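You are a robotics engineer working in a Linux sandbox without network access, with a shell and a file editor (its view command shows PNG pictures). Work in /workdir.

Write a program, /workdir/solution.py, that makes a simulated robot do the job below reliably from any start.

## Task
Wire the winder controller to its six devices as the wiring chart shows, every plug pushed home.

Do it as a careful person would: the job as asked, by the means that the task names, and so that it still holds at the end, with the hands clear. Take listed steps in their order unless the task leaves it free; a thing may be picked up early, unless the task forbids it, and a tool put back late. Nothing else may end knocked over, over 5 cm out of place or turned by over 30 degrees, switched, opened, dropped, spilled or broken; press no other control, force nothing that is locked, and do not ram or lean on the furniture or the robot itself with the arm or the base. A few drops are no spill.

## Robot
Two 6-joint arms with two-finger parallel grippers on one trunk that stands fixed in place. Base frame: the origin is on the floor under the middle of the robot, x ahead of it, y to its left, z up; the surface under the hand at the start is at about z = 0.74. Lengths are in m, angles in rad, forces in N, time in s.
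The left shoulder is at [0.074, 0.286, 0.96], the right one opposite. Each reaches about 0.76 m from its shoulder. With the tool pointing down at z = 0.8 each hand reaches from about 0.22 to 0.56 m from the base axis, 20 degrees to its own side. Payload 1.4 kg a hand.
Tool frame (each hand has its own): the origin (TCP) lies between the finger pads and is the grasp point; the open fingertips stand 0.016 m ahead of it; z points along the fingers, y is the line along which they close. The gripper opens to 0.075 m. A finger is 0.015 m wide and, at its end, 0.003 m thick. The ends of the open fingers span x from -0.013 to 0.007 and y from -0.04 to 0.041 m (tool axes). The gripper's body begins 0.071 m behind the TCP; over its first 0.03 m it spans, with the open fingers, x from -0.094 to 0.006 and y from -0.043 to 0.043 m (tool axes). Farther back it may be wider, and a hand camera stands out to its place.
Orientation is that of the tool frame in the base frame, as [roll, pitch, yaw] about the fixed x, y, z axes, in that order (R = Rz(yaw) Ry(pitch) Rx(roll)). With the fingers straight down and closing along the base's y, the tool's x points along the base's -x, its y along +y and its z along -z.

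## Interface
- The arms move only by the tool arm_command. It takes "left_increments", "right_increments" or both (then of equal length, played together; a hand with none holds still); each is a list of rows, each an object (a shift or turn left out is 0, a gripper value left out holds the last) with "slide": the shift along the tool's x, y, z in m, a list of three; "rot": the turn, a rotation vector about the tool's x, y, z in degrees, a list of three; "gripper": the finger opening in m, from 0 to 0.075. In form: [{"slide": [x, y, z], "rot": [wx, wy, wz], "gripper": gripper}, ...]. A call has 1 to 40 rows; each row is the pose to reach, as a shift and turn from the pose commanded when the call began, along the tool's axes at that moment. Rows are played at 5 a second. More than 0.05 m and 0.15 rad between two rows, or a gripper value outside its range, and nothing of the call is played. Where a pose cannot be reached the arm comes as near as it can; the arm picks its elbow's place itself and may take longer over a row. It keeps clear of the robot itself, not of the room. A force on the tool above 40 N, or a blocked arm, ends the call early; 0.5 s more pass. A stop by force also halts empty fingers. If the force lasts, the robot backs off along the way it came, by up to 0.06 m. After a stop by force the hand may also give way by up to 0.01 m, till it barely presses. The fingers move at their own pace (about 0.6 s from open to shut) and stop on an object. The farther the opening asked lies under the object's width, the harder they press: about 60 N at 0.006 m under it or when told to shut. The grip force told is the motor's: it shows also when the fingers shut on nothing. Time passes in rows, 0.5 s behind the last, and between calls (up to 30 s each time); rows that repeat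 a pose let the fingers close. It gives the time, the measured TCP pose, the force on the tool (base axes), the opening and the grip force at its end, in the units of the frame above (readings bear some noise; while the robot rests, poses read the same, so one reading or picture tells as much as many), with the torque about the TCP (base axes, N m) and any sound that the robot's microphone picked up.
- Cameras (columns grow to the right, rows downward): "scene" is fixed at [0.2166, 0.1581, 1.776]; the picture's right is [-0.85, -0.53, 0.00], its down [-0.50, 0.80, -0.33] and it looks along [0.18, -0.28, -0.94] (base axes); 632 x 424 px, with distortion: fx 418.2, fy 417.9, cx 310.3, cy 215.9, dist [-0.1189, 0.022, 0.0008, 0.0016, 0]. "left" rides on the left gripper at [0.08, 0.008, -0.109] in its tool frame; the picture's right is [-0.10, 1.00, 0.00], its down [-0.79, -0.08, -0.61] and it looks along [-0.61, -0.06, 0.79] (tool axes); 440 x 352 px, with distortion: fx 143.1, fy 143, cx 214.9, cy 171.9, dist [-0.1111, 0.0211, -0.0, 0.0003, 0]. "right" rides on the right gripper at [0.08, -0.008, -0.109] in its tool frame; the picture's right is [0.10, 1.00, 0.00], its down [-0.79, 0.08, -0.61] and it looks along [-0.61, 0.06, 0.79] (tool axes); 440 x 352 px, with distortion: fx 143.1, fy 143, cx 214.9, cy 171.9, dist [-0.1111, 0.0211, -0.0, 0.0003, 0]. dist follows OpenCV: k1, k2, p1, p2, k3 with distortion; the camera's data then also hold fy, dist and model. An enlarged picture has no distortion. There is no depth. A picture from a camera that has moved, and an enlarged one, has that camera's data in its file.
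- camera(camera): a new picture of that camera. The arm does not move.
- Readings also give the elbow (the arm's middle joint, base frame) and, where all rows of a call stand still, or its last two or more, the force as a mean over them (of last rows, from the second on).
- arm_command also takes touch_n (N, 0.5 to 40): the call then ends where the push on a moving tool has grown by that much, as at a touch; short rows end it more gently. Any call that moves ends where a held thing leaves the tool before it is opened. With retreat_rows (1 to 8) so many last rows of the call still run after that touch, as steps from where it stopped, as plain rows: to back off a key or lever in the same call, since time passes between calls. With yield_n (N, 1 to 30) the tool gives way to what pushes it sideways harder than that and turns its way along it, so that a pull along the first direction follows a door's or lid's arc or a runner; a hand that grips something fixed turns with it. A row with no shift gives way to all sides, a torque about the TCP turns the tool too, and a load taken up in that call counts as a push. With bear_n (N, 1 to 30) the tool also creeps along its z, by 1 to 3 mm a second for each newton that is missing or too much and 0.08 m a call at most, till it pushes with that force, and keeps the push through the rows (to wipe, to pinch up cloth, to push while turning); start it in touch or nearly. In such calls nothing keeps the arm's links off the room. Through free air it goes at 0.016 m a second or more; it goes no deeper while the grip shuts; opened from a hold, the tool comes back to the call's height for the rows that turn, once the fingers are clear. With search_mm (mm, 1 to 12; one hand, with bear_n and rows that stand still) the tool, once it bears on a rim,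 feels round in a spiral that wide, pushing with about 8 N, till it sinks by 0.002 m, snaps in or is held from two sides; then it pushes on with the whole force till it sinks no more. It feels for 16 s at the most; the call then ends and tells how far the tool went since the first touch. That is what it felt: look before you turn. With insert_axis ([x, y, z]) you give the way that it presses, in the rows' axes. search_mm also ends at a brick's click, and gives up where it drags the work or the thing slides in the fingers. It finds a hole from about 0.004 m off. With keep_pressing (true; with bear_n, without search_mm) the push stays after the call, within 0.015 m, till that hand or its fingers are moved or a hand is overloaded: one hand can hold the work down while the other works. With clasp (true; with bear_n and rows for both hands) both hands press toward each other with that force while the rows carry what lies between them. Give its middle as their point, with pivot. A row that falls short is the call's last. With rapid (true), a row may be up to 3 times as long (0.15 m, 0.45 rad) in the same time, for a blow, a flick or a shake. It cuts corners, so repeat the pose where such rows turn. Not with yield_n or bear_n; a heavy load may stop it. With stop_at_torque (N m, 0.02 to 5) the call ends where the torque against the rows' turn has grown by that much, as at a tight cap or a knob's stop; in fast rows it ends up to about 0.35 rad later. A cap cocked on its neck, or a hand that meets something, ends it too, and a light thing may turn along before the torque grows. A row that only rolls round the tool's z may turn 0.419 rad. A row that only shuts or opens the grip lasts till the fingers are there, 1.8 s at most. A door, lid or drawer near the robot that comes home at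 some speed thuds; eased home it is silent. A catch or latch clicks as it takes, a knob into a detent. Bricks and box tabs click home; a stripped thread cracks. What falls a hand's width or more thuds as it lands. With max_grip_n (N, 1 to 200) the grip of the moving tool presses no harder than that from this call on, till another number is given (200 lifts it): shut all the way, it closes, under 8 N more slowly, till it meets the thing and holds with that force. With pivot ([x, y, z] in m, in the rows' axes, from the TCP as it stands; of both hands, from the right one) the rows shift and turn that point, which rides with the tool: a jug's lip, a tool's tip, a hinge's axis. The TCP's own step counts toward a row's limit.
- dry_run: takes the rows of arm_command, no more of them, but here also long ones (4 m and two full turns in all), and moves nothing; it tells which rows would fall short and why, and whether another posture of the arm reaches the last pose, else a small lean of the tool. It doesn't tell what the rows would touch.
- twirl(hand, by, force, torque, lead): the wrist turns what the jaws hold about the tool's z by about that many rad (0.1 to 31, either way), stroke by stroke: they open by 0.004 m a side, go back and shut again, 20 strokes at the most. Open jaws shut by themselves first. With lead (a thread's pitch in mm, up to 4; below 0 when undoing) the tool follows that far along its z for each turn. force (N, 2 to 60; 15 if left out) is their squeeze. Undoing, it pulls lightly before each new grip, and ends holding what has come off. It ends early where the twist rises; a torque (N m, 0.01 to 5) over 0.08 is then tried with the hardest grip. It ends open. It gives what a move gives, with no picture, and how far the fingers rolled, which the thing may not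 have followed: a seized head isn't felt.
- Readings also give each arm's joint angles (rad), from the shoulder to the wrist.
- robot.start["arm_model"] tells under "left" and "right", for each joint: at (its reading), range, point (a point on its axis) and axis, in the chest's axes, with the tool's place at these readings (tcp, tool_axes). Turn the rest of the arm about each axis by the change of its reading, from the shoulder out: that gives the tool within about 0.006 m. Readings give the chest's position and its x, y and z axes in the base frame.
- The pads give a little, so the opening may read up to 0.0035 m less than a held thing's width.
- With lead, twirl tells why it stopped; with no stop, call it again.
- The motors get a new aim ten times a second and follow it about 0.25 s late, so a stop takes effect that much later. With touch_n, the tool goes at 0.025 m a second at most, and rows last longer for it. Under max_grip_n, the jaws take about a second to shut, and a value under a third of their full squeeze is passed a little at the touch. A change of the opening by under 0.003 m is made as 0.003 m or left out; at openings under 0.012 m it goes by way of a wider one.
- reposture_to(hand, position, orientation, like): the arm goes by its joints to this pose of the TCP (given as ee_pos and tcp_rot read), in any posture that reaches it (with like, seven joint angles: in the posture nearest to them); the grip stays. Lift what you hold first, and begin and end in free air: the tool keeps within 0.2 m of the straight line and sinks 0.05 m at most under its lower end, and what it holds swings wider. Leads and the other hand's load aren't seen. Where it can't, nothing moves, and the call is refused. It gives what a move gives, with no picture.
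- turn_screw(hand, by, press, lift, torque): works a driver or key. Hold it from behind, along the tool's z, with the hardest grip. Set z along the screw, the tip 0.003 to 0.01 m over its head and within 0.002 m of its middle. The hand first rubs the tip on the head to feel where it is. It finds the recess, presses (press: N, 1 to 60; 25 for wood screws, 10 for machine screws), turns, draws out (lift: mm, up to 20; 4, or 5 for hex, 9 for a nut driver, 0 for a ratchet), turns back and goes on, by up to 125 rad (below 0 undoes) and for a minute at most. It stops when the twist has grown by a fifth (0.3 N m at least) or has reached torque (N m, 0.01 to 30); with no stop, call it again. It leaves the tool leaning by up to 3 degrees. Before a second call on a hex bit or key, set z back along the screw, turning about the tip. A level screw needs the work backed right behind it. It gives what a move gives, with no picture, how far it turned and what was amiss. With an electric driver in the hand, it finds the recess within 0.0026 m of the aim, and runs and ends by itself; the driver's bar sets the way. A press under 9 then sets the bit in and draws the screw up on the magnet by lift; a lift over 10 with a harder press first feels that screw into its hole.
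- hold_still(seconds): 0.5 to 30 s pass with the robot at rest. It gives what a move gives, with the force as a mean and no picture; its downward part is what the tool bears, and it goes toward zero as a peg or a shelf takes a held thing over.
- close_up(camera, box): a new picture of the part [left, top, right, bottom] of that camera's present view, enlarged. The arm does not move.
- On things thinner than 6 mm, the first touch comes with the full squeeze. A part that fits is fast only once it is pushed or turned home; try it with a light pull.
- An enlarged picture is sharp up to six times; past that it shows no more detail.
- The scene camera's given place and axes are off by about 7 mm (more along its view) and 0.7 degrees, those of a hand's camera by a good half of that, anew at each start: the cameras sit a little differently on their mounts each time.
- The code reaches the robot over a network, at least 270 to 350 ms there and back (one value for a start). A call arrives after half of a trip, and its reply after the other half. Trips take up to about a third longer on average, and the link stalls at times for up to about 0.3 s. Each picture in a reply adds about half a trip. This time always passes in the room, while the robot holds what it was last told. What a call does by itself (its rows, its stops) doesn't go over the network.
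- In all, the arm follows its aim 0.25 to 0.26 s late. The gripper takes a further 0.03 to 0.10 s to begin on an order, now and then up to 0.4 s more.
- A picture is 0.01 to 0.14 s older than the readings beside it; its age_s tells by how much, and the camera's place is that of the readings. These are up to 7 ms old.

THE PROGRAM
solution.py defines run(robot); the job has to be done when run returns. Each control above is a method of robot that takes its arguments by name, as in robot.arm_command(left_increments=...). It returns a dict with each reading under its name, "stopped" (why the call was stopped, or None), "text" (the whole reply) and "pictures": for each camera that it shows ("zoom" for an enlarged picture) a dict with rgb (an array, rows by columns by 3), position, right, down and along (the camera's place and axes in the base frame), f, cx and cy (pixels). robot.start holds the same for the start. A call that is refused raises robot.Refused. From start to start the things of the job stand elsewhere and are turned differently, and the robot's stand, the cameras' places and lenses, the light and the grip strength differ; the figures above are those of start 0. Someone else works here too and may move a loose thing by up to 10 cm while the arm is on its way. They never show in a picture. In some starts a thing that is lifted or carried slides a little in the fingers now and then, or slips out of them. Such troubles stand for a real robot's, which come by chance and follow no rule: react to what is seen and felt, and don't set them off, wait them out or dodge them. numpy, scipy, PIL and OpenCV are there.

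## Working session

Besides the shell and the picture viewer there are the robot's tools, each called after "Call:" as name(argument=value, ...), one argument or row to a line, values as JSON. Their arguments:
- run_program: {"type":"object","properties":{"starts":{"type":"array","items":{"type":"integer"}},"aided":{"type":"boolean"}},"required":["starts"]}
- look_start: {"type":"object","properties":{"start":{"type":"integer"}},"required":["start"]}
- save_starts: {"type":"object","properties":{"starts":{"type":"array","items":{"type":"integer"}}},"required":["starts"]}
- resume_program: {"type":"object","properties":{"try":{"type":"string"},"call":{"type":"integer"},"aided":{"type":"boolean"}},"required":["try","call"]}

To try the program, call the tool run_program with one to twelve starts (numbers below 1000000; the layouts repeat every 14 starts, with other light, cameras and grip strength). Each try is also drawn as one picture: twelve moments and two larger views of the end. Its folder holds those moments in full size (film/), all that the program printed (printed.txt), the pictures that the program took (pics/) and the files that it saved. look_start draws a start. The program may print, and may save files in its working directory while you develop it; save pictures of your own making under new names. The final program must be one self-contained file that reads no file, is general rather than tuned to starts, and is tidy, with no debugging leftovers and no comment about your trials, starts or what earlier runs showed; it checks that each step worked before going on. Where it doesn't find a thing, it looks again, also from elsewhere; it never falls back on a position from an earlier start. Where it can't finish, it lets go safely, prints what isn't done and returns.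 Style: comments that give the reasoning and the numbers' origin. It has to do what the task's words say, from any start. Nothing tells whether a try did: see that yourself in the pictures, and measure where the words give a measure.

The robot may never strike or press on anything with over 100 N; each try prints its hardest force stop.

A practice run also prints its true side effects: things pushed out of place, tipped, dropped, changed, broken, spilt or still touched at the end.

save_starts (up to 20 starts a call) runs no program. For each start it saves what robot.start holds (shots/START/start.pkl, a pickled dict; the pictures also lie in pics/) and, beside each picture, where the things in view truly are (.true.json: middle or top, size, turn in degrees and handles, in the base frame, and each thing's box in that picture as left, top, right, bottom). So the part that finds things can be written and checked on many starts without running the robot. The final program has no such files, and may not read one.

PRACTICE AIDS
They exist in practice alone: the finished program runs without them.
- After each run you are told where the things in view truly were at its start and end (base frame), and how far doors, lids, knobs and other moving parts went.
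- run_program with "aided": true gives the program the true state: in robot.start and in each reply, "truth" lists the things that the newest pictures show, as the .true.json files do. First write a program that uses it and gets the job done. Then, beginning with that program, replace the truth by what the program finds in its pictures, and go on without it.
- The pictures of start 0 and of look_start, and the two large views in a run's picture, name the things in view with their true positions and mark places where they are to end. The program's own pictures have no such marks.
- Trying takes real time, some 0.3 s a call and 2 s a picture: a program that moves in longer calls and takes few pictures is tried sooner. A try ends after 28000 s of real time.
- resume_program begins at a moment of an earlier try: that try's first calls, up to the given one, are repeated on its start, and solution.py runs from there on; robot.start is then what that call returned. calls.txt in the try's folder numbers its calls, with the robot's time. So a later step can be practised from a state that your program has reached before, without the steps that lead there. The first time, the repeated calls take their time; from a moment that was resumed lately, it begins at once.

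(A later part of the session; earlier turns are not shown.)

```bash
cd /workdir; cat src/10_base.py src/20_arm.py
```

```text
import functools
import itertools
import sys, traceback  # dbg
import math
from collections import Counter, namedtuple

import cv2
import numpy as np
from scipy.ndimage import map_coordinates
from scipy.optimize import linear_sum_assignment
from scipy.sparse.csgraph import dijkstra, minimum_spanning_tree
from scipy.spatial.distance import cdist
from scipy.spatial.transform import Rotation

rad = math.radians
AHEAD, ACROSS, UP = np.eye(3)

# ---- Sizes of the parts (m), measured in enlarged pictures -------------------------------
BENCH_Z = 0.74
SOCKET_Z = 0.782                                   # all sockets are level, 42 mm over the bench
# The three rows of sockets: how many, how far apart, and the radius of the ring printed round each.
ROW_COUNT = {"controller": 6, "left": 3, "right": 3}
ROW_PITCH = {"controller": 0.06, "left": 0.09, "right": 0.09}
RING_RADIUS = {"controller": 0.0132, "left": 0.0177, "right": 0.0177}
# A plug along its axis, from its middle: cone, coloured barrel, nut, pin.
TAIL, BARREL_REAR, BARREL_FRONT, NUT_FRONT, PIN_TIP = -0.028, -0.018, 0.008, 0.016, 0.028
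CORD_RADIUS, CONE_RADII, BARREL_RADIUS, NUT_RADIUS, PIN_RADIUS = 0.0022, (0.0035, 0.006), 0.008, 0.0087, 0.0049
LEAD_SPAN = 0.466                                  # between the middles of a taut lead's plugs
LYING_Z = BENCH_Z + 0.0083                         # axis of a plug that lies on its nut's flat
# Sections of a finger in the tool frame: z, front x, rear x, thickness.
FINGER = np.array([[16, -6, 4, 3], [4, -15, 6, 5], [-10, -28, 7, 9], [-35, -51, 7, 25], [-50, -80, 7, 33],
                   [-62, -94, 7, 38]]) / 1000
APEX_SPREAD = 0.0034                               # the fingers' apexes are this much farther apart than the opening
FULL_OPEN = 0.075


class Trouble(Exception):
    """A step did not work; the message says which."""


class Caught(Trouble):
    """A lead holds the hand back."""


# ---- Geometry: these work on single vectors and 4 x 4 poses, and on arrays of them -----------
def norm(v):
    return np.linalg.norm(v, axis=-1)


def unit(v):
    return v / norm(v)[..., None]


def dot(a, b):
    return (a * b).sum(-1)


def apply(rotation, v):
    return (rotation @ np.asarray(v)[..., None])[..., 0]


def turn(axis, angle=1.0):
    """Rotation matrix for a turn about the axis by its length times the angle."""
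    vector = np.asarray(angle, float)[..., None] * axis
    return Rotation.from_rotvec(vector.reshape(-1, 3)).as_matrix().reshape(*vector.shape, 3)


def turn_vector(matrix):
    return Rotation.from_matrix(matrix).as_rotvec()


def wrap(angle):
    return (angle + math.pi) % (2 * math.pi) - math.pi


def level(heading):
    return np.stack([np.cos(heading), np.sin(heading), np.zeros_like(heading)], -1)


def flat(v):
    return v * [1, 1, 0]


def heading_of(v):
    return np.arctan2(v[..., 1], v[..., 0])


def angle_about(axis, a, b):
    """The turn about the axis that brings a in line with b."""
    return np.arctan2(dot(axis, np.cross(a, b)), dot(a, b) - dot(a, axis) * dot(b, axis))


def pose(rotation, position):
    t = np.zeros(np.broadcast_shapes(np.shape(rotation)[:-2], np.shape(position)[:-1]) + (4, 4))
    t[..., :3, :3], t[..., :3, 3], t[..., 3, 3] = rotation, position, 1
    return t


def inverse(t):
    back = np.swapaxes(t[..., :3, :3], -1, -2)
    return pose(back, -apply(back, t[..., :3, 3]))


def carry(t, points):
    return apply(t[..., :3, :3], points) + t[..., :3, 3]


def shifted(t, shift):
    return pose(t[..., :3, :3], t[..., :3, 3] + shift)


def between(a, b, share):
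    rotation = turn(turn_vector(b[:3, :3] @ a[:3, :3].T), share) @ a[:3, :3]
    return pose(rotation, a[:3, 3] + np.multiply.outer(share, b[:3, 3] - a[:3, 3]))


def gap(a, b):
    """Distance and angle between two poses."""
    return norm(a[:3, 3] - b[:3, 3]), norm(turn_vector(a[:3, :3] @ b[:3, :3].T))


def frame(middle, axis):
    """The frame of a plug or socket: x along its axis, y level."""
    across = unit(np.cross(UP, axis))
    return pose(np.stack([axis, across, np.cross(axis, across)], -1), middle)


def tool_axes(heading, tilt):
    """Fingers down and tilted forward along the heading, the camera behind them."""
    return turn(UP, heading) @ turn(ACROSS, math.pi - np.asarray(tilt))


def fit_numbers(misfits, numbers, rounds=8):
    """Gauss-Newton on misfits that are 1 at their usual size; those beyond 2 count less and less."""
    for k in range(rounds):
        now = misfits(numbers)
        slopes = np.column_stack([misfits(numbers + 1e-6 * change) - now for change in np.eye(len(numbers))]) / 1e-6
        weight = (1 + (now / 2) ** 2) ** (-0.5 if k else 0.0)
        numbers = numbers - np.linalg.solve((slopes.T * weight) @ slopes + np.eye(len(numbers)), (slopes.T * weight) @ now)
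    return numbers


class Chain:
    """An arm's kinematics: a base turn, three parallel pitch joints and two wrist joints that cross."""
    JOINTS = [0, 1, 3, 4, 5, 6]                    # the third of the seven readings is a dummy

    def __init__(self, start, side):
        model = start["arm_model"][side]
        chest = pose(np.array(start["chest axes"]).T, start["chest position"])
        self.zero, self.limits, point, axis = (np.array(model[key])[self.JOINTS]
                                               for key in ("at", "range", "point", "axis"))
        self.point, self.axis = carry(chest, point), unit(apply(chest[:3, :3], axis))
        self.tool = chest @ pose(Rotation.from_matrix(np.array(model["tool_axes"]).T).as_matrix(), model["tcp"])
        self.wrist = self.point[4] + self.axis[4] * dot(self.point[5] - self.point[4], self.axis[4])
        self.wrist_in_tool = carry(inverse(self.tool), self.wrist)

    def forward(self, joints):
        rotations = turn(self.axis, joints - self.zero)
        links = pose(rotations, self.point - apply(rotations, self.point))
        tool = self.tool
        for k in range(5, -1, -1):
            tool = links[..., k, :, :] @ tool
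        return tool

    def levers(self, joints):
        """How far (m) the hand's weight, 0.1 m up the gripper, hangs out from each joint's axis."""
        heights = carry(self.forward(joints[..., None, :] + 1e-4 * np.eye(7, 6)), [-0.04, 0.0, -0.1])[..., 2]
        return (heights[..., :6] - heights[..., 6:]) / 1e-4

    def solve(self, tool):
        """Joint angles for a tool pose, and the elbow's bend (below 0: out of reach)."""
        axis, point, pitch = self.axis, self.point, self.axis[1]
        wrist = carry(tool, self.wrist_in_tool)
        base = angle_about(axis[0], self.wrist - point[0], wrist - point[0])
        undo = turn(axis[0], -base)
        rest = undo @ tool[..., :3, :3] @ self.tool[:3, :3].T
        # The wrist's swing alone takes the last axis out of the arm's plane.
        swing = np.arcsin(np.clip(dot(pitch, rest @ axis[5]), -1, 1)) - math.asin(pitch @ axis[5])
        swing = swing * np.sign(np.linalg.det([pitch, axis[4], axis[5]]))
        swung = turn(axis[4], swing)
        total = angle_about(pitch, swung @ axis[5], rest @ axis[5])
        pitched = turn(pitch, total)
        spin = angle_about(axis[5], axis[4], np.swapaxes(pitched @ swung, -1, -2) @ rest @ axis[4])
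        # Upper arm and forearm make a triangle with the line from the shoulder to the fourth joint.
        line = apply(undo, wrist - point[0]) + point[0] - pitched @ (self.wrist - point[3]) - point[1]
        upper, fore = point[2] - point[1], point[3] - point[2]
        cosine = (dot(line, line) - upper @ upper - fore @ fore) / (2 * norm(upper) * norm(fore))
        bend = np.arccos(np.clip(cosine, -1, 1))
        elbow = bend - angle_about(pitch, upper, fore)
        shoulder = angle_about(pitch, upper + turn(pitch, elbow) @ fore, line)
        joints = self.zero + np.stack([base, shoulder, elbow, wrap(total - shoulder - elbow), swing, spin], -1)
        joints[..., 5] = wrap(joints[..., 5])
        return joints, np.where(cosine < 1, bend, 1 - cosine)


class View:
    """A picture, with the camera's pose (axes: right, down, along) in the base frame."""

    def __init__(self, picture):
        self.rgb = picture["rgb"].astype(np.float32)
        self.f = picture["f"]
        self.centre = np.array([picture["cx"], picture["cy"]])
        self.dist = np.array(picture.get("dist", np.zeros(5)), float)
        axes = np.column_stack([picture[key] for key in ("right", "down", "along")])
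        self.camera = pose(Rotation.from_matrix(axes).as_matrix(), picture["position"])

    @property
    def eye(self):
        return self.camera[:3, 3]

    def project(self, points):
        local = (np.asarray(points) - self.eye) @ self.camera[:3, :3]
        slope = local[..., :2] / np.maximum(local[..., 2:], 1e-3)
        square = (slope ** 2).sum(-1, keepdims=True)
        return self.centre + self.f * slope * (1 + self.dist[0] * square + self.dist[1] * square ** 2)

    def rays(self, pixels):
        """Lines of sight in the camera's own axes (for enlarged pictures, which have no distortion)."""
        slope = (np.asarray(pixels, float) - self.centre) / self.f
        return unit(np.concatenate([slope, np.ones_like(slope[..., :1])], -1))

    def on_level(self, pixels, height):
        rays = self.rays(pixels) @ self.camera[:3, :3].T
        return self.eye + rays * (height - self.eye[2]) / np.minimum(rays[..., 2:], -1e-3)

    def inside(self, pixels, margin=0):
        size = np.array(self.rgb.shape[1::-1])
        return ((pixels >= margin) & (pixels <= size - 1 - margin)).all(-1)

    def pixel_size(self, point):
        """Off the camera's axis things are drawn larger, by the cosine one way and by its square the other."""
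        sight = point - self.eye
        return norm(sight) * np.abs(unit(sight) @ self.camera[:3, 2]) ** 1.5 / self.f


def sample(image, pixels):
    """Bilinear values of a grey or colour image."""
    where = [pixels[..., 1], pixels[..., 0]]
    if image.ndim == 2:
        return map_coordinates(image, where, order=1, mode="nearest")
    return np.stack([sample(image[..., k], pixels) for k in range(image.shape[2])], -1)


# ---- The arms ----------------------------------------------------------------------------
# How far (rad) friction lets each motor trail its command, from slow strokes to and fro.
JOINT_LAG = np.array([0.004, 0.013, 0.010, 0.008, 0.008, 0.008])
# The joints' stiffness (N m a rad): the torque told in a push, over how far each then trails its command.
STIFFNESS = np.array([80, 80, 80, 15, 10, 10])
# How far a joint trails its motor, from pictures of the same pose; gravity takes up the play of the others.
GEAR_PLAY = np.array([0.0025, 0.0005, 0.0, 0.0, 0.0015, 0.001])
# What the readings miss, with its usual size and spread: each joint's offset (rad) and sag (rad per m of lever),
# then the turn (rad) and shift (m) of the shoulder's seat, and of the camera's.
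USUAL_ERROR = np.r_[np.zeros(6), 0, 0.028, 0.025, 0.08, 0.08, 0, 0, -0.02, 0, np.zeros(9)]
ERROR_SPREAD = np.r_[0.01, 0.012, 0.02, 0.04, 0.04, 0.06, 1e-3, 0.015, 0.03, 0.035, 0.08, 1e-3,
                     0.007, 0.007, 1e-3, [0.005] * 3, [0.005] * 3, [0.004] * 3]


def finger_sections(opening):
    """Corners of the fingers' sections in the tool frame: finger, section, corner, xyz."""
    return np.array([[[[x, side * (opening / 2 + y), z] for x in (front, rear) for y in (0, thick)]
                      for z, front, rear, thick in FINGER] for side in (1, -1)])


def finger_apexes(opening):
    """The corners of the two fingertips that the hand camera sees."""
    return np.array([[FINGER[0, 2], side * (opening + APEX_SPREAD) / 2, FINGER[0, 0]] for side in (1, -1)])


class Arm:
    """One arm. Poses given to it and by it are true ones: the readings with the calibration applied."""

    def __init__(self, robot, side):
        self.robot, self.side = robot, side
        self.sign = 1 if side == "left" else -1
        self.chain = Chain(robot.start, side)
        self.note(robot.start)
        self.take_error(USUAL_ERROR)
        self.lens = View(robot.start["pictures"][side])
        self.mount = inverse(self.reading) @ self.lens.camera
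        self.command = self.reading.copy()         # rows count from the commanded pose, so it is tracked
        self.going = np.zeros(6)                   # which way each joint moved last, -1 to 1
        # Raised beside the trunk, the hand is out of the other's way.
        self.rest = pose(tool_axes(self.sign * rad(30), 0.0), [0.25, self.sign * 0.46, 1.0])
        # Each call costs nearly a second, so rows (command, opening) wait till a reading or a picture is needed.
        self.waiting, self.aim = [], None
        self.parked, self.heard, self.hitch = False, "", None

    def take_error(self, error):
        self.error, self.offsets, self.sag = error, error[:6], error[6:12]
        shoulder = self.chain.point[0]
        self.base_error = pose(turn(error[12:15]), shoulder - turn(error[12:15]) @ shoulder + error[15:18])
        self.mount_error = pose(turn(error[18:21]), error[21:])

    def note(self, reply):
        side = self.side
        self.reply = reply
        self.reading = pose(Rotation.from_euler("xyz", reply[side + "_tcp_rot"]).as_matrix(), reply[side + "_ee_pos"])
        self.joints = np.array(reply[side + "_joint angles"])[Chain.JOINTS]
        self.force = np.array(reply[side + "_wrist_force"])
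        self.width = reply[side + "_gripper_width"]

    def nudge(self, joints, change):
        """What a small change of the joint angles does to a pose in the base frame."""
        return self.chain.forward(joints + change) @ inverse(self.chain.forward(joints))

    def corrected(self, stated, joints, going, levers):
        return self.base_error @ self.nudge(joints, self.offsets - GEAR_PLAY * going - self.sag * levers) @ stated

    @property
    def tool(self):
        return self.corrected(self.reading, self.joints, self.going, self.chain.levers(self.joints))

    @property
    def camera_in_tool(self):
        return self.mount @ self.mount_error

    def solve(self, tool):
        """The motors' angles for a true pose."""
        joints = self.chain.solve(inverse(self.base_error) @ tool)[0] - self.offsets
        return joints + self.sag * self.chain.levers(joints + self.sag * self.chain.levers(joints))

    def reached(self, joints):
        """The true pose for the motors' angles."""
        return self.base_error @ self.chain.forward(joints + self.offsets - self.sag * self.chain.levers(joints))

    def room(self, tool):
        """How far (rad) the tightest joint is from its limit at a true pose; below 0: no reach."""
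        joints, bend = self.chain.solve(inverse(self.base_error) @ tool)
        low, high = self.chain.limits.T + self.offsets
        # An elbow that is nearly straight cannot push along the arm, so it counts as a limit too.
        return np.minimum(np.minimum(joints - low, high - joints).min(-1), bend - 0.25)

    def winding(self, joints, point, force):
        """How far the motors must aim past these angles for a point of the tool to push with a force.

        A command that merely lies beyond the touch would tip the soft wrist by half a degree a newton.
        """
        places = carry(self.chain.forward(joints[..., None, :] + 1e-5 * np.eye(7, 6)), point)
        return dot(places[..., :6, :] - places[..., 6:, :], force[..., None, :]) / 1e-5 / STIFFNESS

    @property
    def end(self):
        """Where the hand will be once the waiting rows are played."""
        return self.reached(self.aim) if self.waiting else self.tool

    @property
    def last_command(self):
        return self.waiting[-1][0] if self.waiting else self.command

    def path(self, tools, step, by_joints=False):
        """The motors' angles, a row each, through true poses on straight lines or by the joints."""
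        rows = []
        for start, goal in zip([self.end, *tools], tools):
            distance, angle = gap(start, goal)
            count = max(1, math.ceil(max(distance / step, angle / 0.125)))
            rows.append(np.linspace(self.solve(start), self.solve(goal), count + 1)[1:] if by_joints
                        else self.solve(between(start, goal, np.arange(1, count + 1) / count)))
        return np.concatenate(rows)

    def add(self, path, opening=None, winding=0.0):
        """Adds a path to the waiting rows, leading each joint by its friction's lag and its play."""
        self.parked, self.aim = False, self.solve(self.end)
        for aim, more in zip(path, np.broadcast_to(winding, path.shape)):
            # A joint that is to move by 3 mrad or more must be led by the whole lag.
            self.going, self.aim = np.clip(self.going + (aim - self.aim) / 0.0015, -1, 1), aim
            command = self.chain.forward(np.clip(aim + self.going * (JOINT_LAG + GEAR_PLAY) + more, *self.chain.limits.T))
            distance, angle = gap(self.last_command, command)
            count = max(1, math.ceil(max(distance / 0.049, angle / 0.147)))       # a row may be 0.05 m and 0.15 rad
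            self.waiting += [(row, opening) for row in between(self.last_command, command, np.arange(1, count + 1) / count)]

    def follow(self, tools, opening=None, step=0.03):
        self.add(self.path(tools, step), opening)

    def grip(self, opening):
        """A row that only works the fingers lasts till they are there."""
        self.aim = self.solve(self.end)
        self.waiting.append((self.last_command, opening))

    def play(self):
        """Plays the waiting rows, 40 to a call; tells whether all of them were played."""
        waiting, self.waiting, self.heard = self.waiting, [], ""
        for first in range(0, len(waiting), 40):
            rows = []
            for command, opening in waiting[first:first + 40]:
                step = inverse(self.command) @ command
                rows.append({"slide": step[:3, 3].tolist(), "rot": np.degrees(turn_vector(step[:3, :3])).tolist(),
                             **({} if opening is None else {"gripper": opening})})
            self.note(self.robot.arm_command(**{self.side + "_increments": rows}))
            self.command = command
            self.heard += str(self.reply.get("heard", ""))
            self.hitch = self.reply["stopped"] or next((self.reply[key] for key in self.reply if "out of reach" in key), None)
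            if self.hitch:                         # the robot's command is then where the hand has got to
                self.going, self.command = np.zeros(6), self.reading.copy()
                return False
        return True

    def arrive(self):
        """Plays rows that are to end in free air."""
        if self.waiting and not self.play():
            raise Trouble(f"the {self.side} hand was stopped on its way: {self.hitch}")

    def take_bearings(self, share=1.0):
        """In free air the command is the reading plus the lag. Taking it so makes up for what the motors sag."""
        self.command = self.nudge(self.joints, share * self.going * JOINT_LAG) @ self.reading

    def look(self, point, zoom):
        """An enlarged picture round a point given in the base frame."""
        self.arrive()
        self.lens.camera = self.tool @ self.camera_in_tool
        size = np.array(self.lens.rgb.shape[1::-1], float)
        half = size / zoom / 2
        middle = np.clip(self.lens.project(point), half, size - half)
        reply = self.robot.close_up(camera=self.side, box=[float(v) for v in (*(middle - half), *(middle + half))])
        view = View(reply["pictures"]["zoom"])
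        view.arm, view.width = self, self.width
        view.state = view.camera, self.joints, self.going, self.chain.levers(self.joints)
        self.place(view)
        # By the time of the picture the joints have settled, and have crept up by a quarter of their lag.
        self.reading = view.state[0] @ inverse(self.mount)
        self.take_bearings(0.75)
        return view

    def place(self, view):
        """Gives a view of this arm the camera's and the tool's true poses, by the present calibration."""
        view.camera = self.corrected(*view.state) @ self.mount_error
        view.tool = view.camera @ inverse(self.camera_in_tool)

    def viewpoint(self, point, heading, slant, distance, most=60):
        """A tool pose that has the point in the part of the picture that the fingers leave free.

        The camera looks at it along the heading, slanted from the vertical. The free part reaches from
        19 degrees behind the fingers' direction to 33 ahead of it. Other headings and slants are tried in turn.
        """
        options = [(abs(swing) + abs(more) + abs(ahead - 12) / 2, swing, more, ahead)
                   for swing in range(-60, 61, 15) for more in (-10, 0, 10, 20) for ahead in (2, 12, 20) if abs(swing) <= most]
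        for _, swing, more, ahead in sorted(options):
            way, angle = heading + rad(swing), slant + rad(more)
            eye = point + distance * (math.cos(angle) * UP - math.sin(angle) * level(way))
            axes = tool_axes(way, angle - rad(ahead))
            tool = pose(axes, eye - axes @ self.mount[:3, 3])
            if self.room(tool) > 0.1 and tool[2, 3] > BENCH_Z + 0.125:
                return tool
        return None
```

```bash
cd /workdir; cat src/45_cords.py src/50_space.py
```

```text
# ---- Cords in pictures -------------------------------------------------------------------
# A cord is stiff and arches from a seated plug: the length along it, and its height over the bench there.
ARCH = (0.0, 0.09, 0.17, 0.24), (SOCKET_Z - BENCH_Z, 0.036, 0.016, CORD_RADIUS)
RAISED_Z = BENCH_Z + 0.008                         # the fingertips can get past a cord that is lower than this


def cord_labels(view, colour, hidden):
    """The connected patches of a colour, less specks and glints."""
    mask = (masks_of(view)[colour] & ~hidden).astype(np.uint8)
    if colour in ("orange", "yellow"):             # red and orange blur into the green through these hues
        mask = cv2.morphologyEx(mask, cv2.MORPH_OPEN, np.ones((3, 3)))
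    _, labels, sizes, _ = cv2.connectedComponentsWithStats(mask)
    return np.where(sizes[labels, cv2.CC_STAT_AREA] >= 20, labels, 0)


def cord_points(view, colour, hidden):
    """Points of a lead as if it lay flat on the bench, one to each 5 mm square."""
    points = view.on_level(np.argwhere(cord_labels(view, colour, hidden))[:, ::-1], BENCH_Z + CORD_RADIUS)
    _, square, count = np.unique(np.round(points / 0.005), axis=0, return_inverse=True, return_counts=True)
    return np.column_stack([np.bincount(square.ravel(), column, len(count)) / count for column in points.T])


def lengths_along(points, start):
    """How far along a cord each of its points is from the start; hidden stretches are bridged the shortest way."""
    distances = cdist(*[np.vstack([start, points])] * 2) + 1e-6
    links = np.where(distances < 0.014, distances, minimum_spanning_tree(distances).toarray())
    return dijkstra(links, directed=False, indices=0)[1:]


def raise_arches(points, eyes, seats):
    """Moves a cord's points up their lines of sight to the height that the cord has so near its seated plugs."""
    for _ in range(3 if seats and len(points) else 0):
        height = BENCH_Z + np.interp(np.min([lengths_along(points, seat) for seat in seats], 0), *ARCH)
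        points = points + (eyes - points) * ((height - points[:, 2]) / (eyes - points)[:, 2])[:, None]
    return points


def crossed(view, colour, plug, hidden):
    """Whether another cord runs over the plug: 12 mm2 of it show on the plug, and it goes on beside it."""
    inner, outer = (hull_mask(view, plug_solids(plug, margin)[:2]) for margin in (-0.002, 0.004))
    for other in COLOURS:
        if other != colour and masks_of(view)[other][inner].any():
            labels = cord_labels(view, other, hidden)
            on_plug = labels[inner & (labels > 0)]
            if np.isin(on_plug, labels[~outer]).sum() * view.pixel_size(plug[:3, 3]) ** 2 > 12e-6:
                return True
    return False


def straight_stretch(points, near):
    """A frame on the cord near a point, as if a plug lay there; None where the cord isn't plain and flat."""
    points = points[norm(flat(points - near)) < 0.018]
    if len(points) < 5 or points[:, 2].max() > RAISED_Z:
        return None
    _, spread, axes = np.linalg.svd(flat(points - points.mean(0)) / math.sqrt(len(points)))
    return frame(flat(points.mean(0)) + LYING_Z * UP, axes[0]) if spread[0] > 0.008 and spread[1] < 0.0022 else None


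def final_loop(first, second):
    """Where a cord will lie between two seats: a curve that leaves both along their axes, at the cord's length."""
    share = np.linspace(0, 1, 81)[:, None]
    for reach in np.arange(0.05, 0.4, 0.01):
        a, b, c, d = (carry(end, -back * AHEAD) for end, back in ((first, 0), (first, reach), (second, reach), (second, 0)))
        points = (1 - share) ** 3 * a + 3 * share * (1 - share) * ((1 - share) * b + share * c) + share ** 3 * d
        along = np.r_[0, norm(np.diff(points, axis=0)).cumsum()]
        if along[-1] > LEAD_SPAN - 0.01:
            break
    return flat(points) + np.outer(BENCH_Z + np.interp(np.minimum(along, along[-1] - along), *ARCH), UP)


# ---- Room to move, and ways to hold a plug -------------------------------------------------
def corners(low, high):
    return np.array(list(itertools.product(*zip(low, high))), float)


def hand_points(arm, opening):
    """Points on the outside of a hand, in its tool frame: fingers, body, wrist, and the camera on its stick."""
    sections = finger_sections(opening)
    fingers = np.linspace(sections[:, :-1], sections[:, 1:], 3, endpoint=False)
    body = list(itertools.product(np.linspace(-0.094, 0.006, 6), (-0.043, 0, 0.043), (-0.071, -0.1)))
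    wrist = [(0.04 * math.cos(angle) - 0.044, 0.04 * math.sin(angle), z) for angle in CIRCLE[::6] for z in (-0.13, -0.17)]
    camera = arm.mount[:3, 3] + corners([-0.012] * 3, [0.012] * 3)
    stick = np.linspace([0.0, 0.0, -0.112], arm.mount[:3, 3], 5)
    return np.concatenate([np.reshape(part, (-1, 3)) for part in (fingers, sections[:, -1], body, wrist, camera, stick)])


def hand_boxes(arm, opening):
    """The same hand as boxes, the gap between its fingers included, to hold against thin things."""
    steps = np.linspace(FINGER[0, 0], FINGER[-1, 0], 8)
    front, rear, thick = (np.interp(-(steps[1:] + steps[:-1]) / 2, -FINGER[:, 0], FINGER[:, k]) for k in (1, 2, 3))
    side = opening / 2 + thick
    boxes = [*zip(zip(front, -side, steps[1:]), zip(rear, side, steps[:-1])),
             ((-0.094, -0.043, -0.17), (0.006, 0.043, steps[-1])), (arm.mount[:3, 3] - (0.08, 0.012, 0.012), arm.mount[:3, 3] + 0.012)]
    return Boxes([(np.eye(4), low, high) for low, high in boxes])


class Boxes:
    """Obstacles, each a frame with a box's low and high corner in it."""

    def __init__(self, boxes):
        self.boxes = boxes

    def clearance(self, tools, points, margins=0.0):
        """For each pose, the least distance from the points that ride with it to any box; 50 mm at the most."""
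        world = carry(tools[..., None, :, :], points)
        least = np.full(world.shape[:-2], 0.05)
        for where, low, high in self.boxes if world.size else []:
            local = (world - where[:3, 3]) @ where[:3, :3]
            beyond = np.maximum(low - local, local - high)
            deepest = np.maximum(np.maximum(beyond[..., 0], beyond[..., 1]), beyond[..., 2])
            if deepest.min() < 0.05:
                least = np.minimum(least, (np.where(deepest > 0, norm(np.maximum(beyond, 0)), deepest) - margins).min(-1))
        return least

    def solids(self):
        return [carry(where, corners(low, high)) for where, low, high in self.boxes]


def furniture(cell):
    """The controller, the chart behind it and the devices, measured in pictures squared up to their faces."""
    floor, boxes = BENCH_Z - SOCKET_Z, []
    for row in cell.rows:
        if row == "controller":
            boxes += [(cell.row_frame(row), (0, -0.188, floor), (0.066, 0.188, 0.055)),
                      (cell.row_frame(row), (0, -0.215, floor), (0.066, 0.215, floor + 0.003)),
                      (cell.row_frame(row), (0.105, -0.29, floor), (0.4, 0.27, 0.35))]
        else:
            for socket in cell.sockets(row):
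                boxes += [(socket, (0, -0.027, floor), (0.09, 0.027, 0.027)),
                          (socket, (-0.002, -0.039, floor), (0.1, 0.039, floor + 0.007))]
    return boxes


# The trunk overhangs the bench's near edge: the robot stops a hand that comes into this box.
TRUNK = np.eye(4), (-0.2, -0.46, 0.77), (0.185, 0.46, 0.89)
PLUG_BOX = (TAIL + 0.004, -0.008, -0.008), (PIN_TIP - 0.002, 0.008, 0.008)
PLUG_POINTS = surface([TAIL, BARREL_REAR, NUT_FRONT, PIN_TIP], [0.0035, 0.008, 0.0087, 0.005], CIRCLE[::12])
PAD_MIDDLE = -0.009                                # the pads lie on the barrel's rear two thirds


def rolled(angle):
    return pose(turn(AHEAD, angle), np.zeros(3))


def back_by(distance):
    return pose(np.eye(3), np.multiply.outer(-np.asarray(distance), AHEAD))


def seat(socket):
    """The frame of a plug that is home: its nut bears on the face."""
    return socket @ back_by(NUT_FRONT)


class Grasp:
    """A way to take a lying plug. The hand is tilted along the plug, and may be rolled round it to get past a
    wall, or be turned off its line (the closing fingers square it up), or face it from the pin's side."""

    def __init__(self, tilt, roll, swing, flipped):
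        self.tilt, self.roll, self.swing, self.flipped = rad(tilt), rad(roll), rad(swing), flipped
        self.opening = 2 * (BARREL_RADIUS / math.cos(self.swing) + 0.012 * math.tan(abs(self.swing)) + 0.0045)
        # How far the tips can reach past the plug's axis with the lower one 1 mm off the bench.
        self.depth = (LYING_Z - BENCH_Z - 0.001 - (self.opening / 2 + 0.002) * math.sin(abs(self.roll))) / math.cos(self.roll)
        axes = tool_axes(0.0, self.tilt)
        front, rear = (apply(axes, FINGER[:3, [k, 3, 0]] * [1, 0, 1]) for k in (1, 2))
        height = rear[0, 2] + self.depth
        front = np.r_[rear[:1], front]
        middle = sum(np.interp(height, edge[:, 2], edge[:, 0]) for edge in (front, rear)) / 2
        hold = pose(turn(UP, math.pi * flipped), np.zeros(3)) @ pose(axes, [-middle, 0, -height])
        self.hold = back_by(-PAD_MIDDLE) @ hold                                  # the tool in the held plug's frame
        self.take = back_by(-PAD_MIDDLE) @ pose(turn(UP, self.swing), np.zeros(3)) @ rolled(self.roll) @ hold
        self.cost = abs(roll) / 12 + (swing / 12) ** 2 + max(0.0, 0.005 - self.depth) / 0.001


GRASPS = [grasp for options in itertools.product((5, 15, 22, 29, 35, 40), (-22, -15, -8, 0, 8, 15, 22),
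                                                 (-24, -12, 0, 12, 24), (False, True))
          if (grasp := Grasp(*options)).depth > 0.0015]
CORD_GRASPS = [Grasp(tilt, 0, 0, flipped) for tilt in (0, 10) for flipped in (False, True)]
HOVER = 0.04 * UP
HANG_BEHIND = 0.08                                 # a hoisted cord curves back this far before it hangs straight
LEAD_IN = 0.045                                    # the straight run up to a socket


def shortfall(value, least, enough, soft=False):
    """A cost: 0 with enough, rising to 4 at the least that will do; under that prohibitive, or if soft 1 more for 5 mm."""
    under = 4 + (least - value) / 0.005 if soft else 100.0
    return np.where(value < least, under, 4 * np.clip((enough - value) / (enough - least), 0, 1) ** 2)


def reach_cost(arm, *tools):
    return shortfall(np.min([arm.room(tool) for tool in tools], 0), 0.04, 0.3)


def take_costs(arm, plug, grasps, fixed, loose, raised, bold=False):
    """The cost of each grasp for a lying plug, among fixed boxes, loose plugs and the points of raised cords.

    A bold hand may press those cords out of its way.
    """
    tools = plug @ [grasp.take for grasp in grasps]
    costs = reach_cost(arm, tools, shifted(tools, HOVER)) + [grasp.cost for grasp in grasps]
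    raised = raised[norm(raised - plug[:3, 3]) < 0.19]
    # What lies over the plug would be lifted with it.
    over = Boxes([(plug, (BARREL_REAR - 0.005, -BARREL_RADIUS, -0.01), (PIN_TIP, BARREL_RADIUS, 0.1))])
    costs += shortfall(over.clearance(np.eye(4), raised), 0.002, 0.012, bold) * (1 + bold)
    for opening in {grasp.opening for grasp in grasps}:
        which = (costs < 50) & [grasp.opening == opening for grasp in grasps]
        points = hand_points(arm, opening)
        # Only the fingertips are placed by sight; the rest of the hand may be off by 3 degrees round them.
        costs[which] += shortfall(fixed.clearance(tools[which], points, 0.05 * norm(points)), -0.001, 0.008)
        # Other plugs give way, and so does an arch by a few millimetres.
        costs[which] += np.minimum(shortfall(loose.clearance(tools[which], points), -0.002, 0.005), 12)
        costs[which] += 2 * shortfall(hand_boxes(arm, opening).clearance(inverse(tools[which]), raised), -0.003, 0.012, bold)
    return costs


def push_cost(arm, socket, hold, fixed, rolls=np.radians(np.arange(-35, 36, 5.0))):
    """The least cost of pushing a plug home that is held so, and the roll round the socket that gives it."""
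    rolls = np.atleast_1d(rolls)
    before, home = (seat(socket) @ back_by(distance) @ rolled(rolls) @ hold for distance in (LEAD_IN, 0.0))
    costs = reach_cost(arm, before, home) + np.abs(rolls) / rad(20)
    joints = arm.solve(home)
    aims = joints + arm.winding(joints, inverse(hold)[:3, 3], 25 * socket[:3, 0])
    low, high = arm.chain.limits.T
    costs += shortfall(np.minimum(aims - low, high - aims).min(-1), -0.1, 0.1)
    costs += shortfall(fixed.clearance(home, hand_points(arm, 2 * BARREL_RADIUS)), 0.004, 0.013)
    # Far from the shoulder, its friction lets the hand rise and sink by jerks.
    costs += shortfall(-norm(flat(socket[:3, 3] - arm.chain.point[0])), -0.7, -0.45) * 2
    return costs.min(), rolls[costs.argmin()]


def hoisted(arm, tool, over, length):
    """Poses that let so much of a lead hang 50 mm clear over places on the bench.

    For a short length the tool keeps its axes. Higher up the arm gets only with the hand stretched out,
    and within 0.2 to 0.5 m of its shoulder.
    """
    height = (BENCH_Z + 0.05 + length) * UP
    if length < 0.3:
        return pose(tool[..., :3, :3], flat(over) + height)
    out = flat(over - arm.chain.point[0])
    place = flat(arm.chain.point[0]) + unit(out) * np.clip(norm(out) + HANG_BEHIND, 0.2, 0.5)[..., None]
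    return pose(tool_axes(heading_of(out), rad(80)), place + height)


def eased(arm, tools, tether):
    """The poses, leaned away from the shoulder and lowered as little as the arm and the tether need; and the cost."""
    lean, drop = np.array(list(itertools.product(np.radians(np.arange(0, 76, 15)), np.arange(0, 0.13, 0.04)))).T
    tools = tools[..., None, :, :]
    out = unit(flat(tools[..., :3, 3] - arm.chain.point[0]))
    options = pose(turn(np.cross(out, UP) * lean[:, None]) @ tools[..., :3, :3], tools[..., :3, 3] - drop[:, None] * UP)
    costs = lean / rad(60) + drop / 0.02 + 100 * (arm.room(options) < 0.08) + 100 * ((options[..., 2, 3] < BENCH_Z + 0.06) & (drop > 0))
    if tether:
        costs += 100 * (norm(options[..., :3, 3] - tether[0]) > tether[1])
    best = costs.argmin(-1)[..., None, None, None]
    return np.take_along_axis(options, best, -3)[..., 0, :, :], costs.min(-1)
```

```bash
cd /workdir; cat src/60_bench.py
```

```text
# ---- Looking round and getting about -------------------------------------------------------
# The controller stands ahead of the robot and the devices to both sides: the inward heading of each row.
ROW_HEADING = {"controller": 0.0, "left": rad(90), "right": rad(-90)}
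BENCH_MIDDLE = np.array([0.39, -0.08, SOCKET_Z])   # the middle of the hands' reach, as the survey's first aim


class Bench:
    """What is known of the bench, and the moves that keep clear of it."""

    def __init__(self, robot):
        self.robot = robot
        self.left, self.right = self.arms = [Arm(robot, side) for side in ("left", "right")]
        self.cell = Cell(self.arms)
        self.lying = {colour: [] for colour in COLOURS}    # frames of the loose plugs that have been seen
        self.cords = {}                                    # colour -> points along that lead
        self.crossings = np.zeros((0, 3))                  # where a cord runs over a loose plug
        self.seated = {}                                   # a socket's name (row, place in the row) -> colour
        self.unsure = {}                                   # of those, the ones to be looked at -> how far out is too far

    def socket(self, name):
        return self.cell.sockets(name[0])[name[1]]

    def seats(self, colour):
        return [seat(self.socket(name))[:3, 3] for name in self.seated if self.seated[name] == colour]

    def fixed(self):
        plugs = [(seat(self.socket(name)), *PLUG_BOX) for name in self.seated]
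        return Boxes([TRUNK, *furniture(self.cell), *plugs])

    def before_controller(self, back, side):
        """Places on the bench, by their distance from the controller's face and to the left of its middle."""
        return carry(self.cell.row_frame("controller"), np.stack(np.broadcast_arrays(-back, side, LYING_Z - SOCKET_Z), -1))

    def travel(self, arm, goal, opening=None, held=None, tether=None, step=0.045):
        """Sends the hand to a pose by the shortest of some ways that keeps clear.

        held: a plug's frame in the tool's; tether: a point, and how far from it the hand may get.
        """
        if goal is not arm.rest:
            self.park(self.arms[arm is self.left])
        points = hand_points(arm, max(arm.width, opening or 0))
        if held is not None:
            points = np.concatenate([points, carry(held, PLUG_POINTS)])
        # Loose plugs and the cords' arches count as a layer over the bench.
        obstacles = Boxes([*self.fixed().boxes, (np.eye(4), (-1, -2, 0), (2, 2, BENCH_Z + 0.03))])
        start = arm.end
        ends = obstacles.clearance(np.array([start, goal]), points)
        best = math.inf, None
        for rise, by_joints, detour in itertools.product((0, 0.03, 0.07, 0.12, 0.2), (False, True), (0, 0.05, 0.12)):
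            height = min(start[2, 3], goal[2, 3]) + rise
            first, last = (shifted(end, UP * max(0.0, height - end[2, 3])) for end in (start, goal))
            middle = between(first, last, 0.5)
            middle = shifted(middle, detour * unit(flat(BENCH_MIDDLE - 0.05 * AHEAD - middle[:3, 3])))
            vias = [via for via in (first, *([middle] if detour else []), last)
                    if min(sum(gap(via, end)) for end in (start, goal)) > 0.001] + [goal]
            length = sum(gap(a, b)[0] for a, b in zip([start, *vias], vias)) + 0.02 * by_joints
            if length < best[0]:
                path = arm.path(vias, step, by_joints)
                cost = length + self.way_cost(arm, path, obstacles, points, ends, tether)
                best = min(best, (cost, path), key=lambda item: item[0])
        if best[0] > 50:
            raise Trouble(f"no clear way for the {arm.side} hand")
        arm.add(best[1], opening)

    @staticmethod
    def way_cost(arm, path, obstacles, points, ends, tether):
        """In m of detour. Near its ends a way need have no more room than they have."""
        start = arm.end
        path = np.concatenate([[arm.solve(start)], path])
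        steps = np.abs(np.diff(path, axis=0)).max()
        tools = arm.reached(np.linspace(path[:-1], path[1:], 3)[1:].swapaxes(0, 1).reshape(-1, 6))
        if steps > 0.5 or arm.room(tools).min() < min(0.01, arm.room(start) - 0.01):
            return 100.0
        if tether:
            drawn = norm(tools[:, :3, 3] - tether[0])
            if drawn.max() > max(tether[1], drawn[0] + 0.003, drawn[-1] + 0.003):
                return 100.0
        away = norm(tools[:, None, :3, 3] - [start[:3, 3], tools[-1, :3, 3]])
        wanted = np.minimum(0.03, (ends + 0.3 * away).min(1) - 0.002)
        lack = np.maximum(wanted - obstacles.clearance(tools, points), 0).max()
        return 100.0 if lack > 0.018 else 20 * lack + max(0.0, steps - 0.2)

    def park(self, arm):
        if not arm.parked:
            self.travel(arm, arm.rest)
            arm.arrive()
            arm.parked = True

    def view_of(self, arm, point, heading, slant, distance, zoom):
        """A picture of a point from a slant, with the fingers open; None where the arm cannot get there."""
        tool = arm.viewpoint(point, heading, slant, distance)
        if tool is None:
            return None
        self.travel(arm, tool, FULL_OPEN)
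        return arm.look(point, zoom)

    def find_row(self, arm, row, slant, distance, zoom):
        """Looks till a picture shows the row whole: again at the rings it saw, else along the bench for some."""
        heading = ROW_HEADING[row]
        inward, along = level(heading), level(heading + rad(90))
        first = (self.cell.row_frame(row)[:3, 3] if row in self.cell.rows
                 else BENCH_MIDDLE + inward * (0.14 if row == "controller" else 0.34))
        aims = [first + a * inward + b * along for a, b in ((0, 0), (0, 0.1), (0, -0.1), (0.1, 0), (-0.1, 0))]
        for attempt in range(8):
            aim = aims.pop(0) if aims else first
            view = self.view_of(arm, aim, heading + rad(12 * (attempt // 2 % 3) * (-1) ** attempt),
                                rad(slant), distance, zoom * 0.95 ** attempt)
            if view is not None:
                if row in self.cell.add(view):
                    return view
                rings = [carry(view.camera, ring[1]) for ring in view.rings if ring[0] == row]
                if rings:                          # their middle lies toward the missing ones, as seen from the aim
                    aims.insert(0, np.r_[(1.5 * np.mean(rings, 0) - 0.5 * aim)[:2], SOCKET_Z])
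        raise Trouble(f"the {row} sockets were not found")

    def survey(self):
        """Each hand looks at all three rows; the sockets and both arms' errors are fitted to what they saw."""
        # Row, swing off its heading and slant (degrees), distance, zoom. A swung look need not show the row whole.
        looks = {self.right: [("controller", 0, 62, 0.36, 1.9), ("controller", 20, 52, 0.3, 2), ("right", 0, 52, 0.3, 2),
                              ("right", 30, 48, 0.28, 2), ("left", 0, 60, 0.4, 2.4)],
                 self.left: [("right", 0, 62, 0.45, 3), ("controller", -20, 62, 0.34, 1.9), ("left", 0, 46, 0.3, 2),
                             ("left", -35, 50, 0.3, 2)]}
        for arm in looks:
            tips = []
            for row, swing, slant, distance, zoom in looks[arm]:
                if swing == 0:
                    self.find_row(arm, row, slant, distance, zoom)
                elif view := self.view_of(arm, self.cell.row_frame(row)[:3, 3], ROW_HEADING[row] + rad(swing),
                                          rad(slant), distance, zoom):
                    self.cell.add(view)
                if len(tips) < 3:
                    tips.append(arm.look(carry(arm.tool, finger_apexes(0).mean(0)), 4))
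            rays = find_apexes(tips)
            if rays is not None:
                self.cell.apexes[arm] = finger_apexes(tips[0].width), rays
        misfit = self.cell.fit()
        for view in self.cell.views:
            self.note_plugs(view)
        print(f"survey: misfit {misfit:.2f}", {row: np.round(numbers, 3).tolist() for row, numbers in self.cell.rows.items()})  # dbg

    def chart_views(self):
        """Pictures of the chart behind the controller, and a place near it: first from the scene camera, then a hand's."""
        controller = self.cell.row_frame("controller")
        for arm in self.arms:
            self.park(arm)
        scene = View(self.robot.start["pictures"]["scene"])
        outline = scene.project(carry(controller, corners((0.11, -0.29, 0.0), (0.3, 0.27, 0.2))))
        box = np.clip([outline.min(0), outline.max(0)], 0, scene.rgb.shape[1::-1]).ravel().tolist()
        yield View(self.robot.close_up(camera="scene", box=box)["pictures"]["zoom"]), carry(controller, [0.2, 0, 0.12])
        for arm, side in itertools.product(self.arms, (0.0, 0.1, -0.1)):
            place = carry(controller, [0.2, side, 0.09])
            if view := self.view_of(arm, place, heading_of(controller[:3, 0]), rad(55), 0.42, 2):
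                yield view, place

    def read_chart(self):
        """The wiring that the chart shows: colour -> the names of its two sockets."""
        devices = [(row, k) for row in ("left", "right") for k in range(ROW_COUNT[row])]
        labels, readings = {name: [] for name in devices}, []

        def note_labels(views):
            for view, name in itertools.product(filter(None, views), devices):
                if norm(view.eye - self.socket(name)[:3, 3]) < 0.4 and (text := device_label(view, self.socket(name))):
                    labels[name].append(text)

        note_labels(self.cell.views)
        for count, (view, place) in enumerate(self.chart_views()):
            DEBUG(view, "chart")  # dbg
            readings += chart_readings(view, place)
            if count == 1:                         # the labels may be to blame, so they get a closer look too
                note_labels([self.view_of(arm, carry(self.cell.row_frame(arm.side), LABEL_MIDDLE), 0.0, rad(20), 0.28, 2.5)
                             for arm in self.arms])
            if wiring := match_chart(readings, labels):
                return wiring
        raise Trouble("the wiring chart could not be read")

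    def hidden(self, view):
        """The pixels of the controller, chart and devices, and of the fingers."""
        return hull_mask(view, Boxes(furniture(self.cell)).solids(), 2) | masks_of(view)["fingers"]

    def note_plugs(self, view):
        """Brings the list of loose plugs up to date with what a view shows."""
        hidden = hull_mask(view, self.fixed().solids()[1:], 1)

        def in_sight(plug):
            pixels = view.project(carry(plug, [[TAIL, 0, 0], [0, 0, 0], [NUT_FRONT, 0, 0]]))
            covered = pick_pixels(view, hidden | masks_of(view)["fingers"], pixels, outside=True)
            return not covered.any() and norm(plug[:3, 3] - view.eye) < 0.45

        view.plugs = {}
        for colour in COLOURS:
            count, known = 2 - len(self.seats(colour)), self.lying[colour]
            # A plug that is partly hidden by a cord is believed only where one was seen before.
            found = [fit_lying(view, plug)[0] for score, plug in (find_plugs(view, colour, hidden) if count else [])
                     if score > (0.4 if any(alike(plug, old) for old in known) else 0.7)]
            unseen = [old for old in known if not in_sight(old) and all(gap(old, plug)[0] > 0.03 for plug in found)]
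            view.plugs[colour], self.lying[colour] = found, (found + unseen)[:count]

    def look_down(self, aim, heading=0.0, slant=rad(12)):
        """Notes the plugs round a place on the bench, with the hand that is out if that can get near enough."""
        for arm, nearer in itertools.product(sorted(self.arms, key=lambda arm: arm.parked), (0.0, 0.07, 0.14)):
            tool = arm.viewpoint(aim + nearer * unit(flat(arm.chain.point[0] - aim)), heading, slant, 0.36, 30)
            if tool is not None:
                self.travel(arm, tool, FULL_OPEN)
                # The picture's far part is the wider, so it is centred beyond the aim.
                view = arm.look(aim + 0.02 * level(heading), 2.1 + 3 * nearer)
                self.note_plugs(view)
                return view
        return None

    def look_round(self):
        """Two views from above bring the loose plugs and all cords up to date."""
        hand = min(self.arms, key=lambda arm: arm.parked).end[:3, 3]
        aims = sorted(self.before_controller(0.17, np.array([0.17, -0.17])), key=lambda aim: norm(aim - hand))
        views = [(view, self.hidden(view)) for aim in aims if (view := self.look_down(aim))]
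        plugs = [*itertools.chain(*self.lying.values()), *(seat(self.socket(name)) for name in self.seated)]
        for colour in COLOURS:
            points, eyes = [np.zeros((0, 3))], [np.zeros((0, 3))]
            for view, hidden in views:
                # Nuts and pins glint as white as the white cord.
                metal = colour == "white" and hull_mask(view, [part for plug in plugs for part in plug_solids(plug, 0.002)[:2]])
                seen = cord_points(view, colour, hidden | metal)
                back, side, _ = carry(inverse(self.cell.row_frame("controller")), seen).T
                points.append(seen[(-0.31 < back) & (back < 0.07) & (np.abs(side) < 0.42)])
                eyes.append(0 * points[-1] + view.eye)
            self.cords[colour] = raise_arches(np.concatenate(points), np.concatenate(eyes), self.seats(colour))
        # A cord that runs over a plug is as much in the way as an arch.
        self.crossings = np.reshape([plug[:3, 3] + 0.012 * UP for view, hidden in views for colour in COLOURS
                                     for plug in view.plugs[colour] if crossed(view, colour, plug, hidden)], (-1, 3))
        [DEBUG(view, "top", lying=self.lying, cords=self.cords, crossings=self.crossings) for view, hidden in views]  # dbg

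    def search(self, enough):
        """Looks farther out and from aside, till enough has been seen."""
        for back, side, heading, slant in ((0.0, 0.3, 0, 22), (0.2, 0.25, 60, 30), (0.25, 0.0, 0, 5), (0.2, -0.25, -60, 30),
                                           (0.0, -0.3, 0, 22), (0.1, 0.0, 40, 30), (0.1, 0.0, -40, 30)):
            if not enough():
                self.look_down(self.before_controller(back, side), rad(heading), rad(slant))
```

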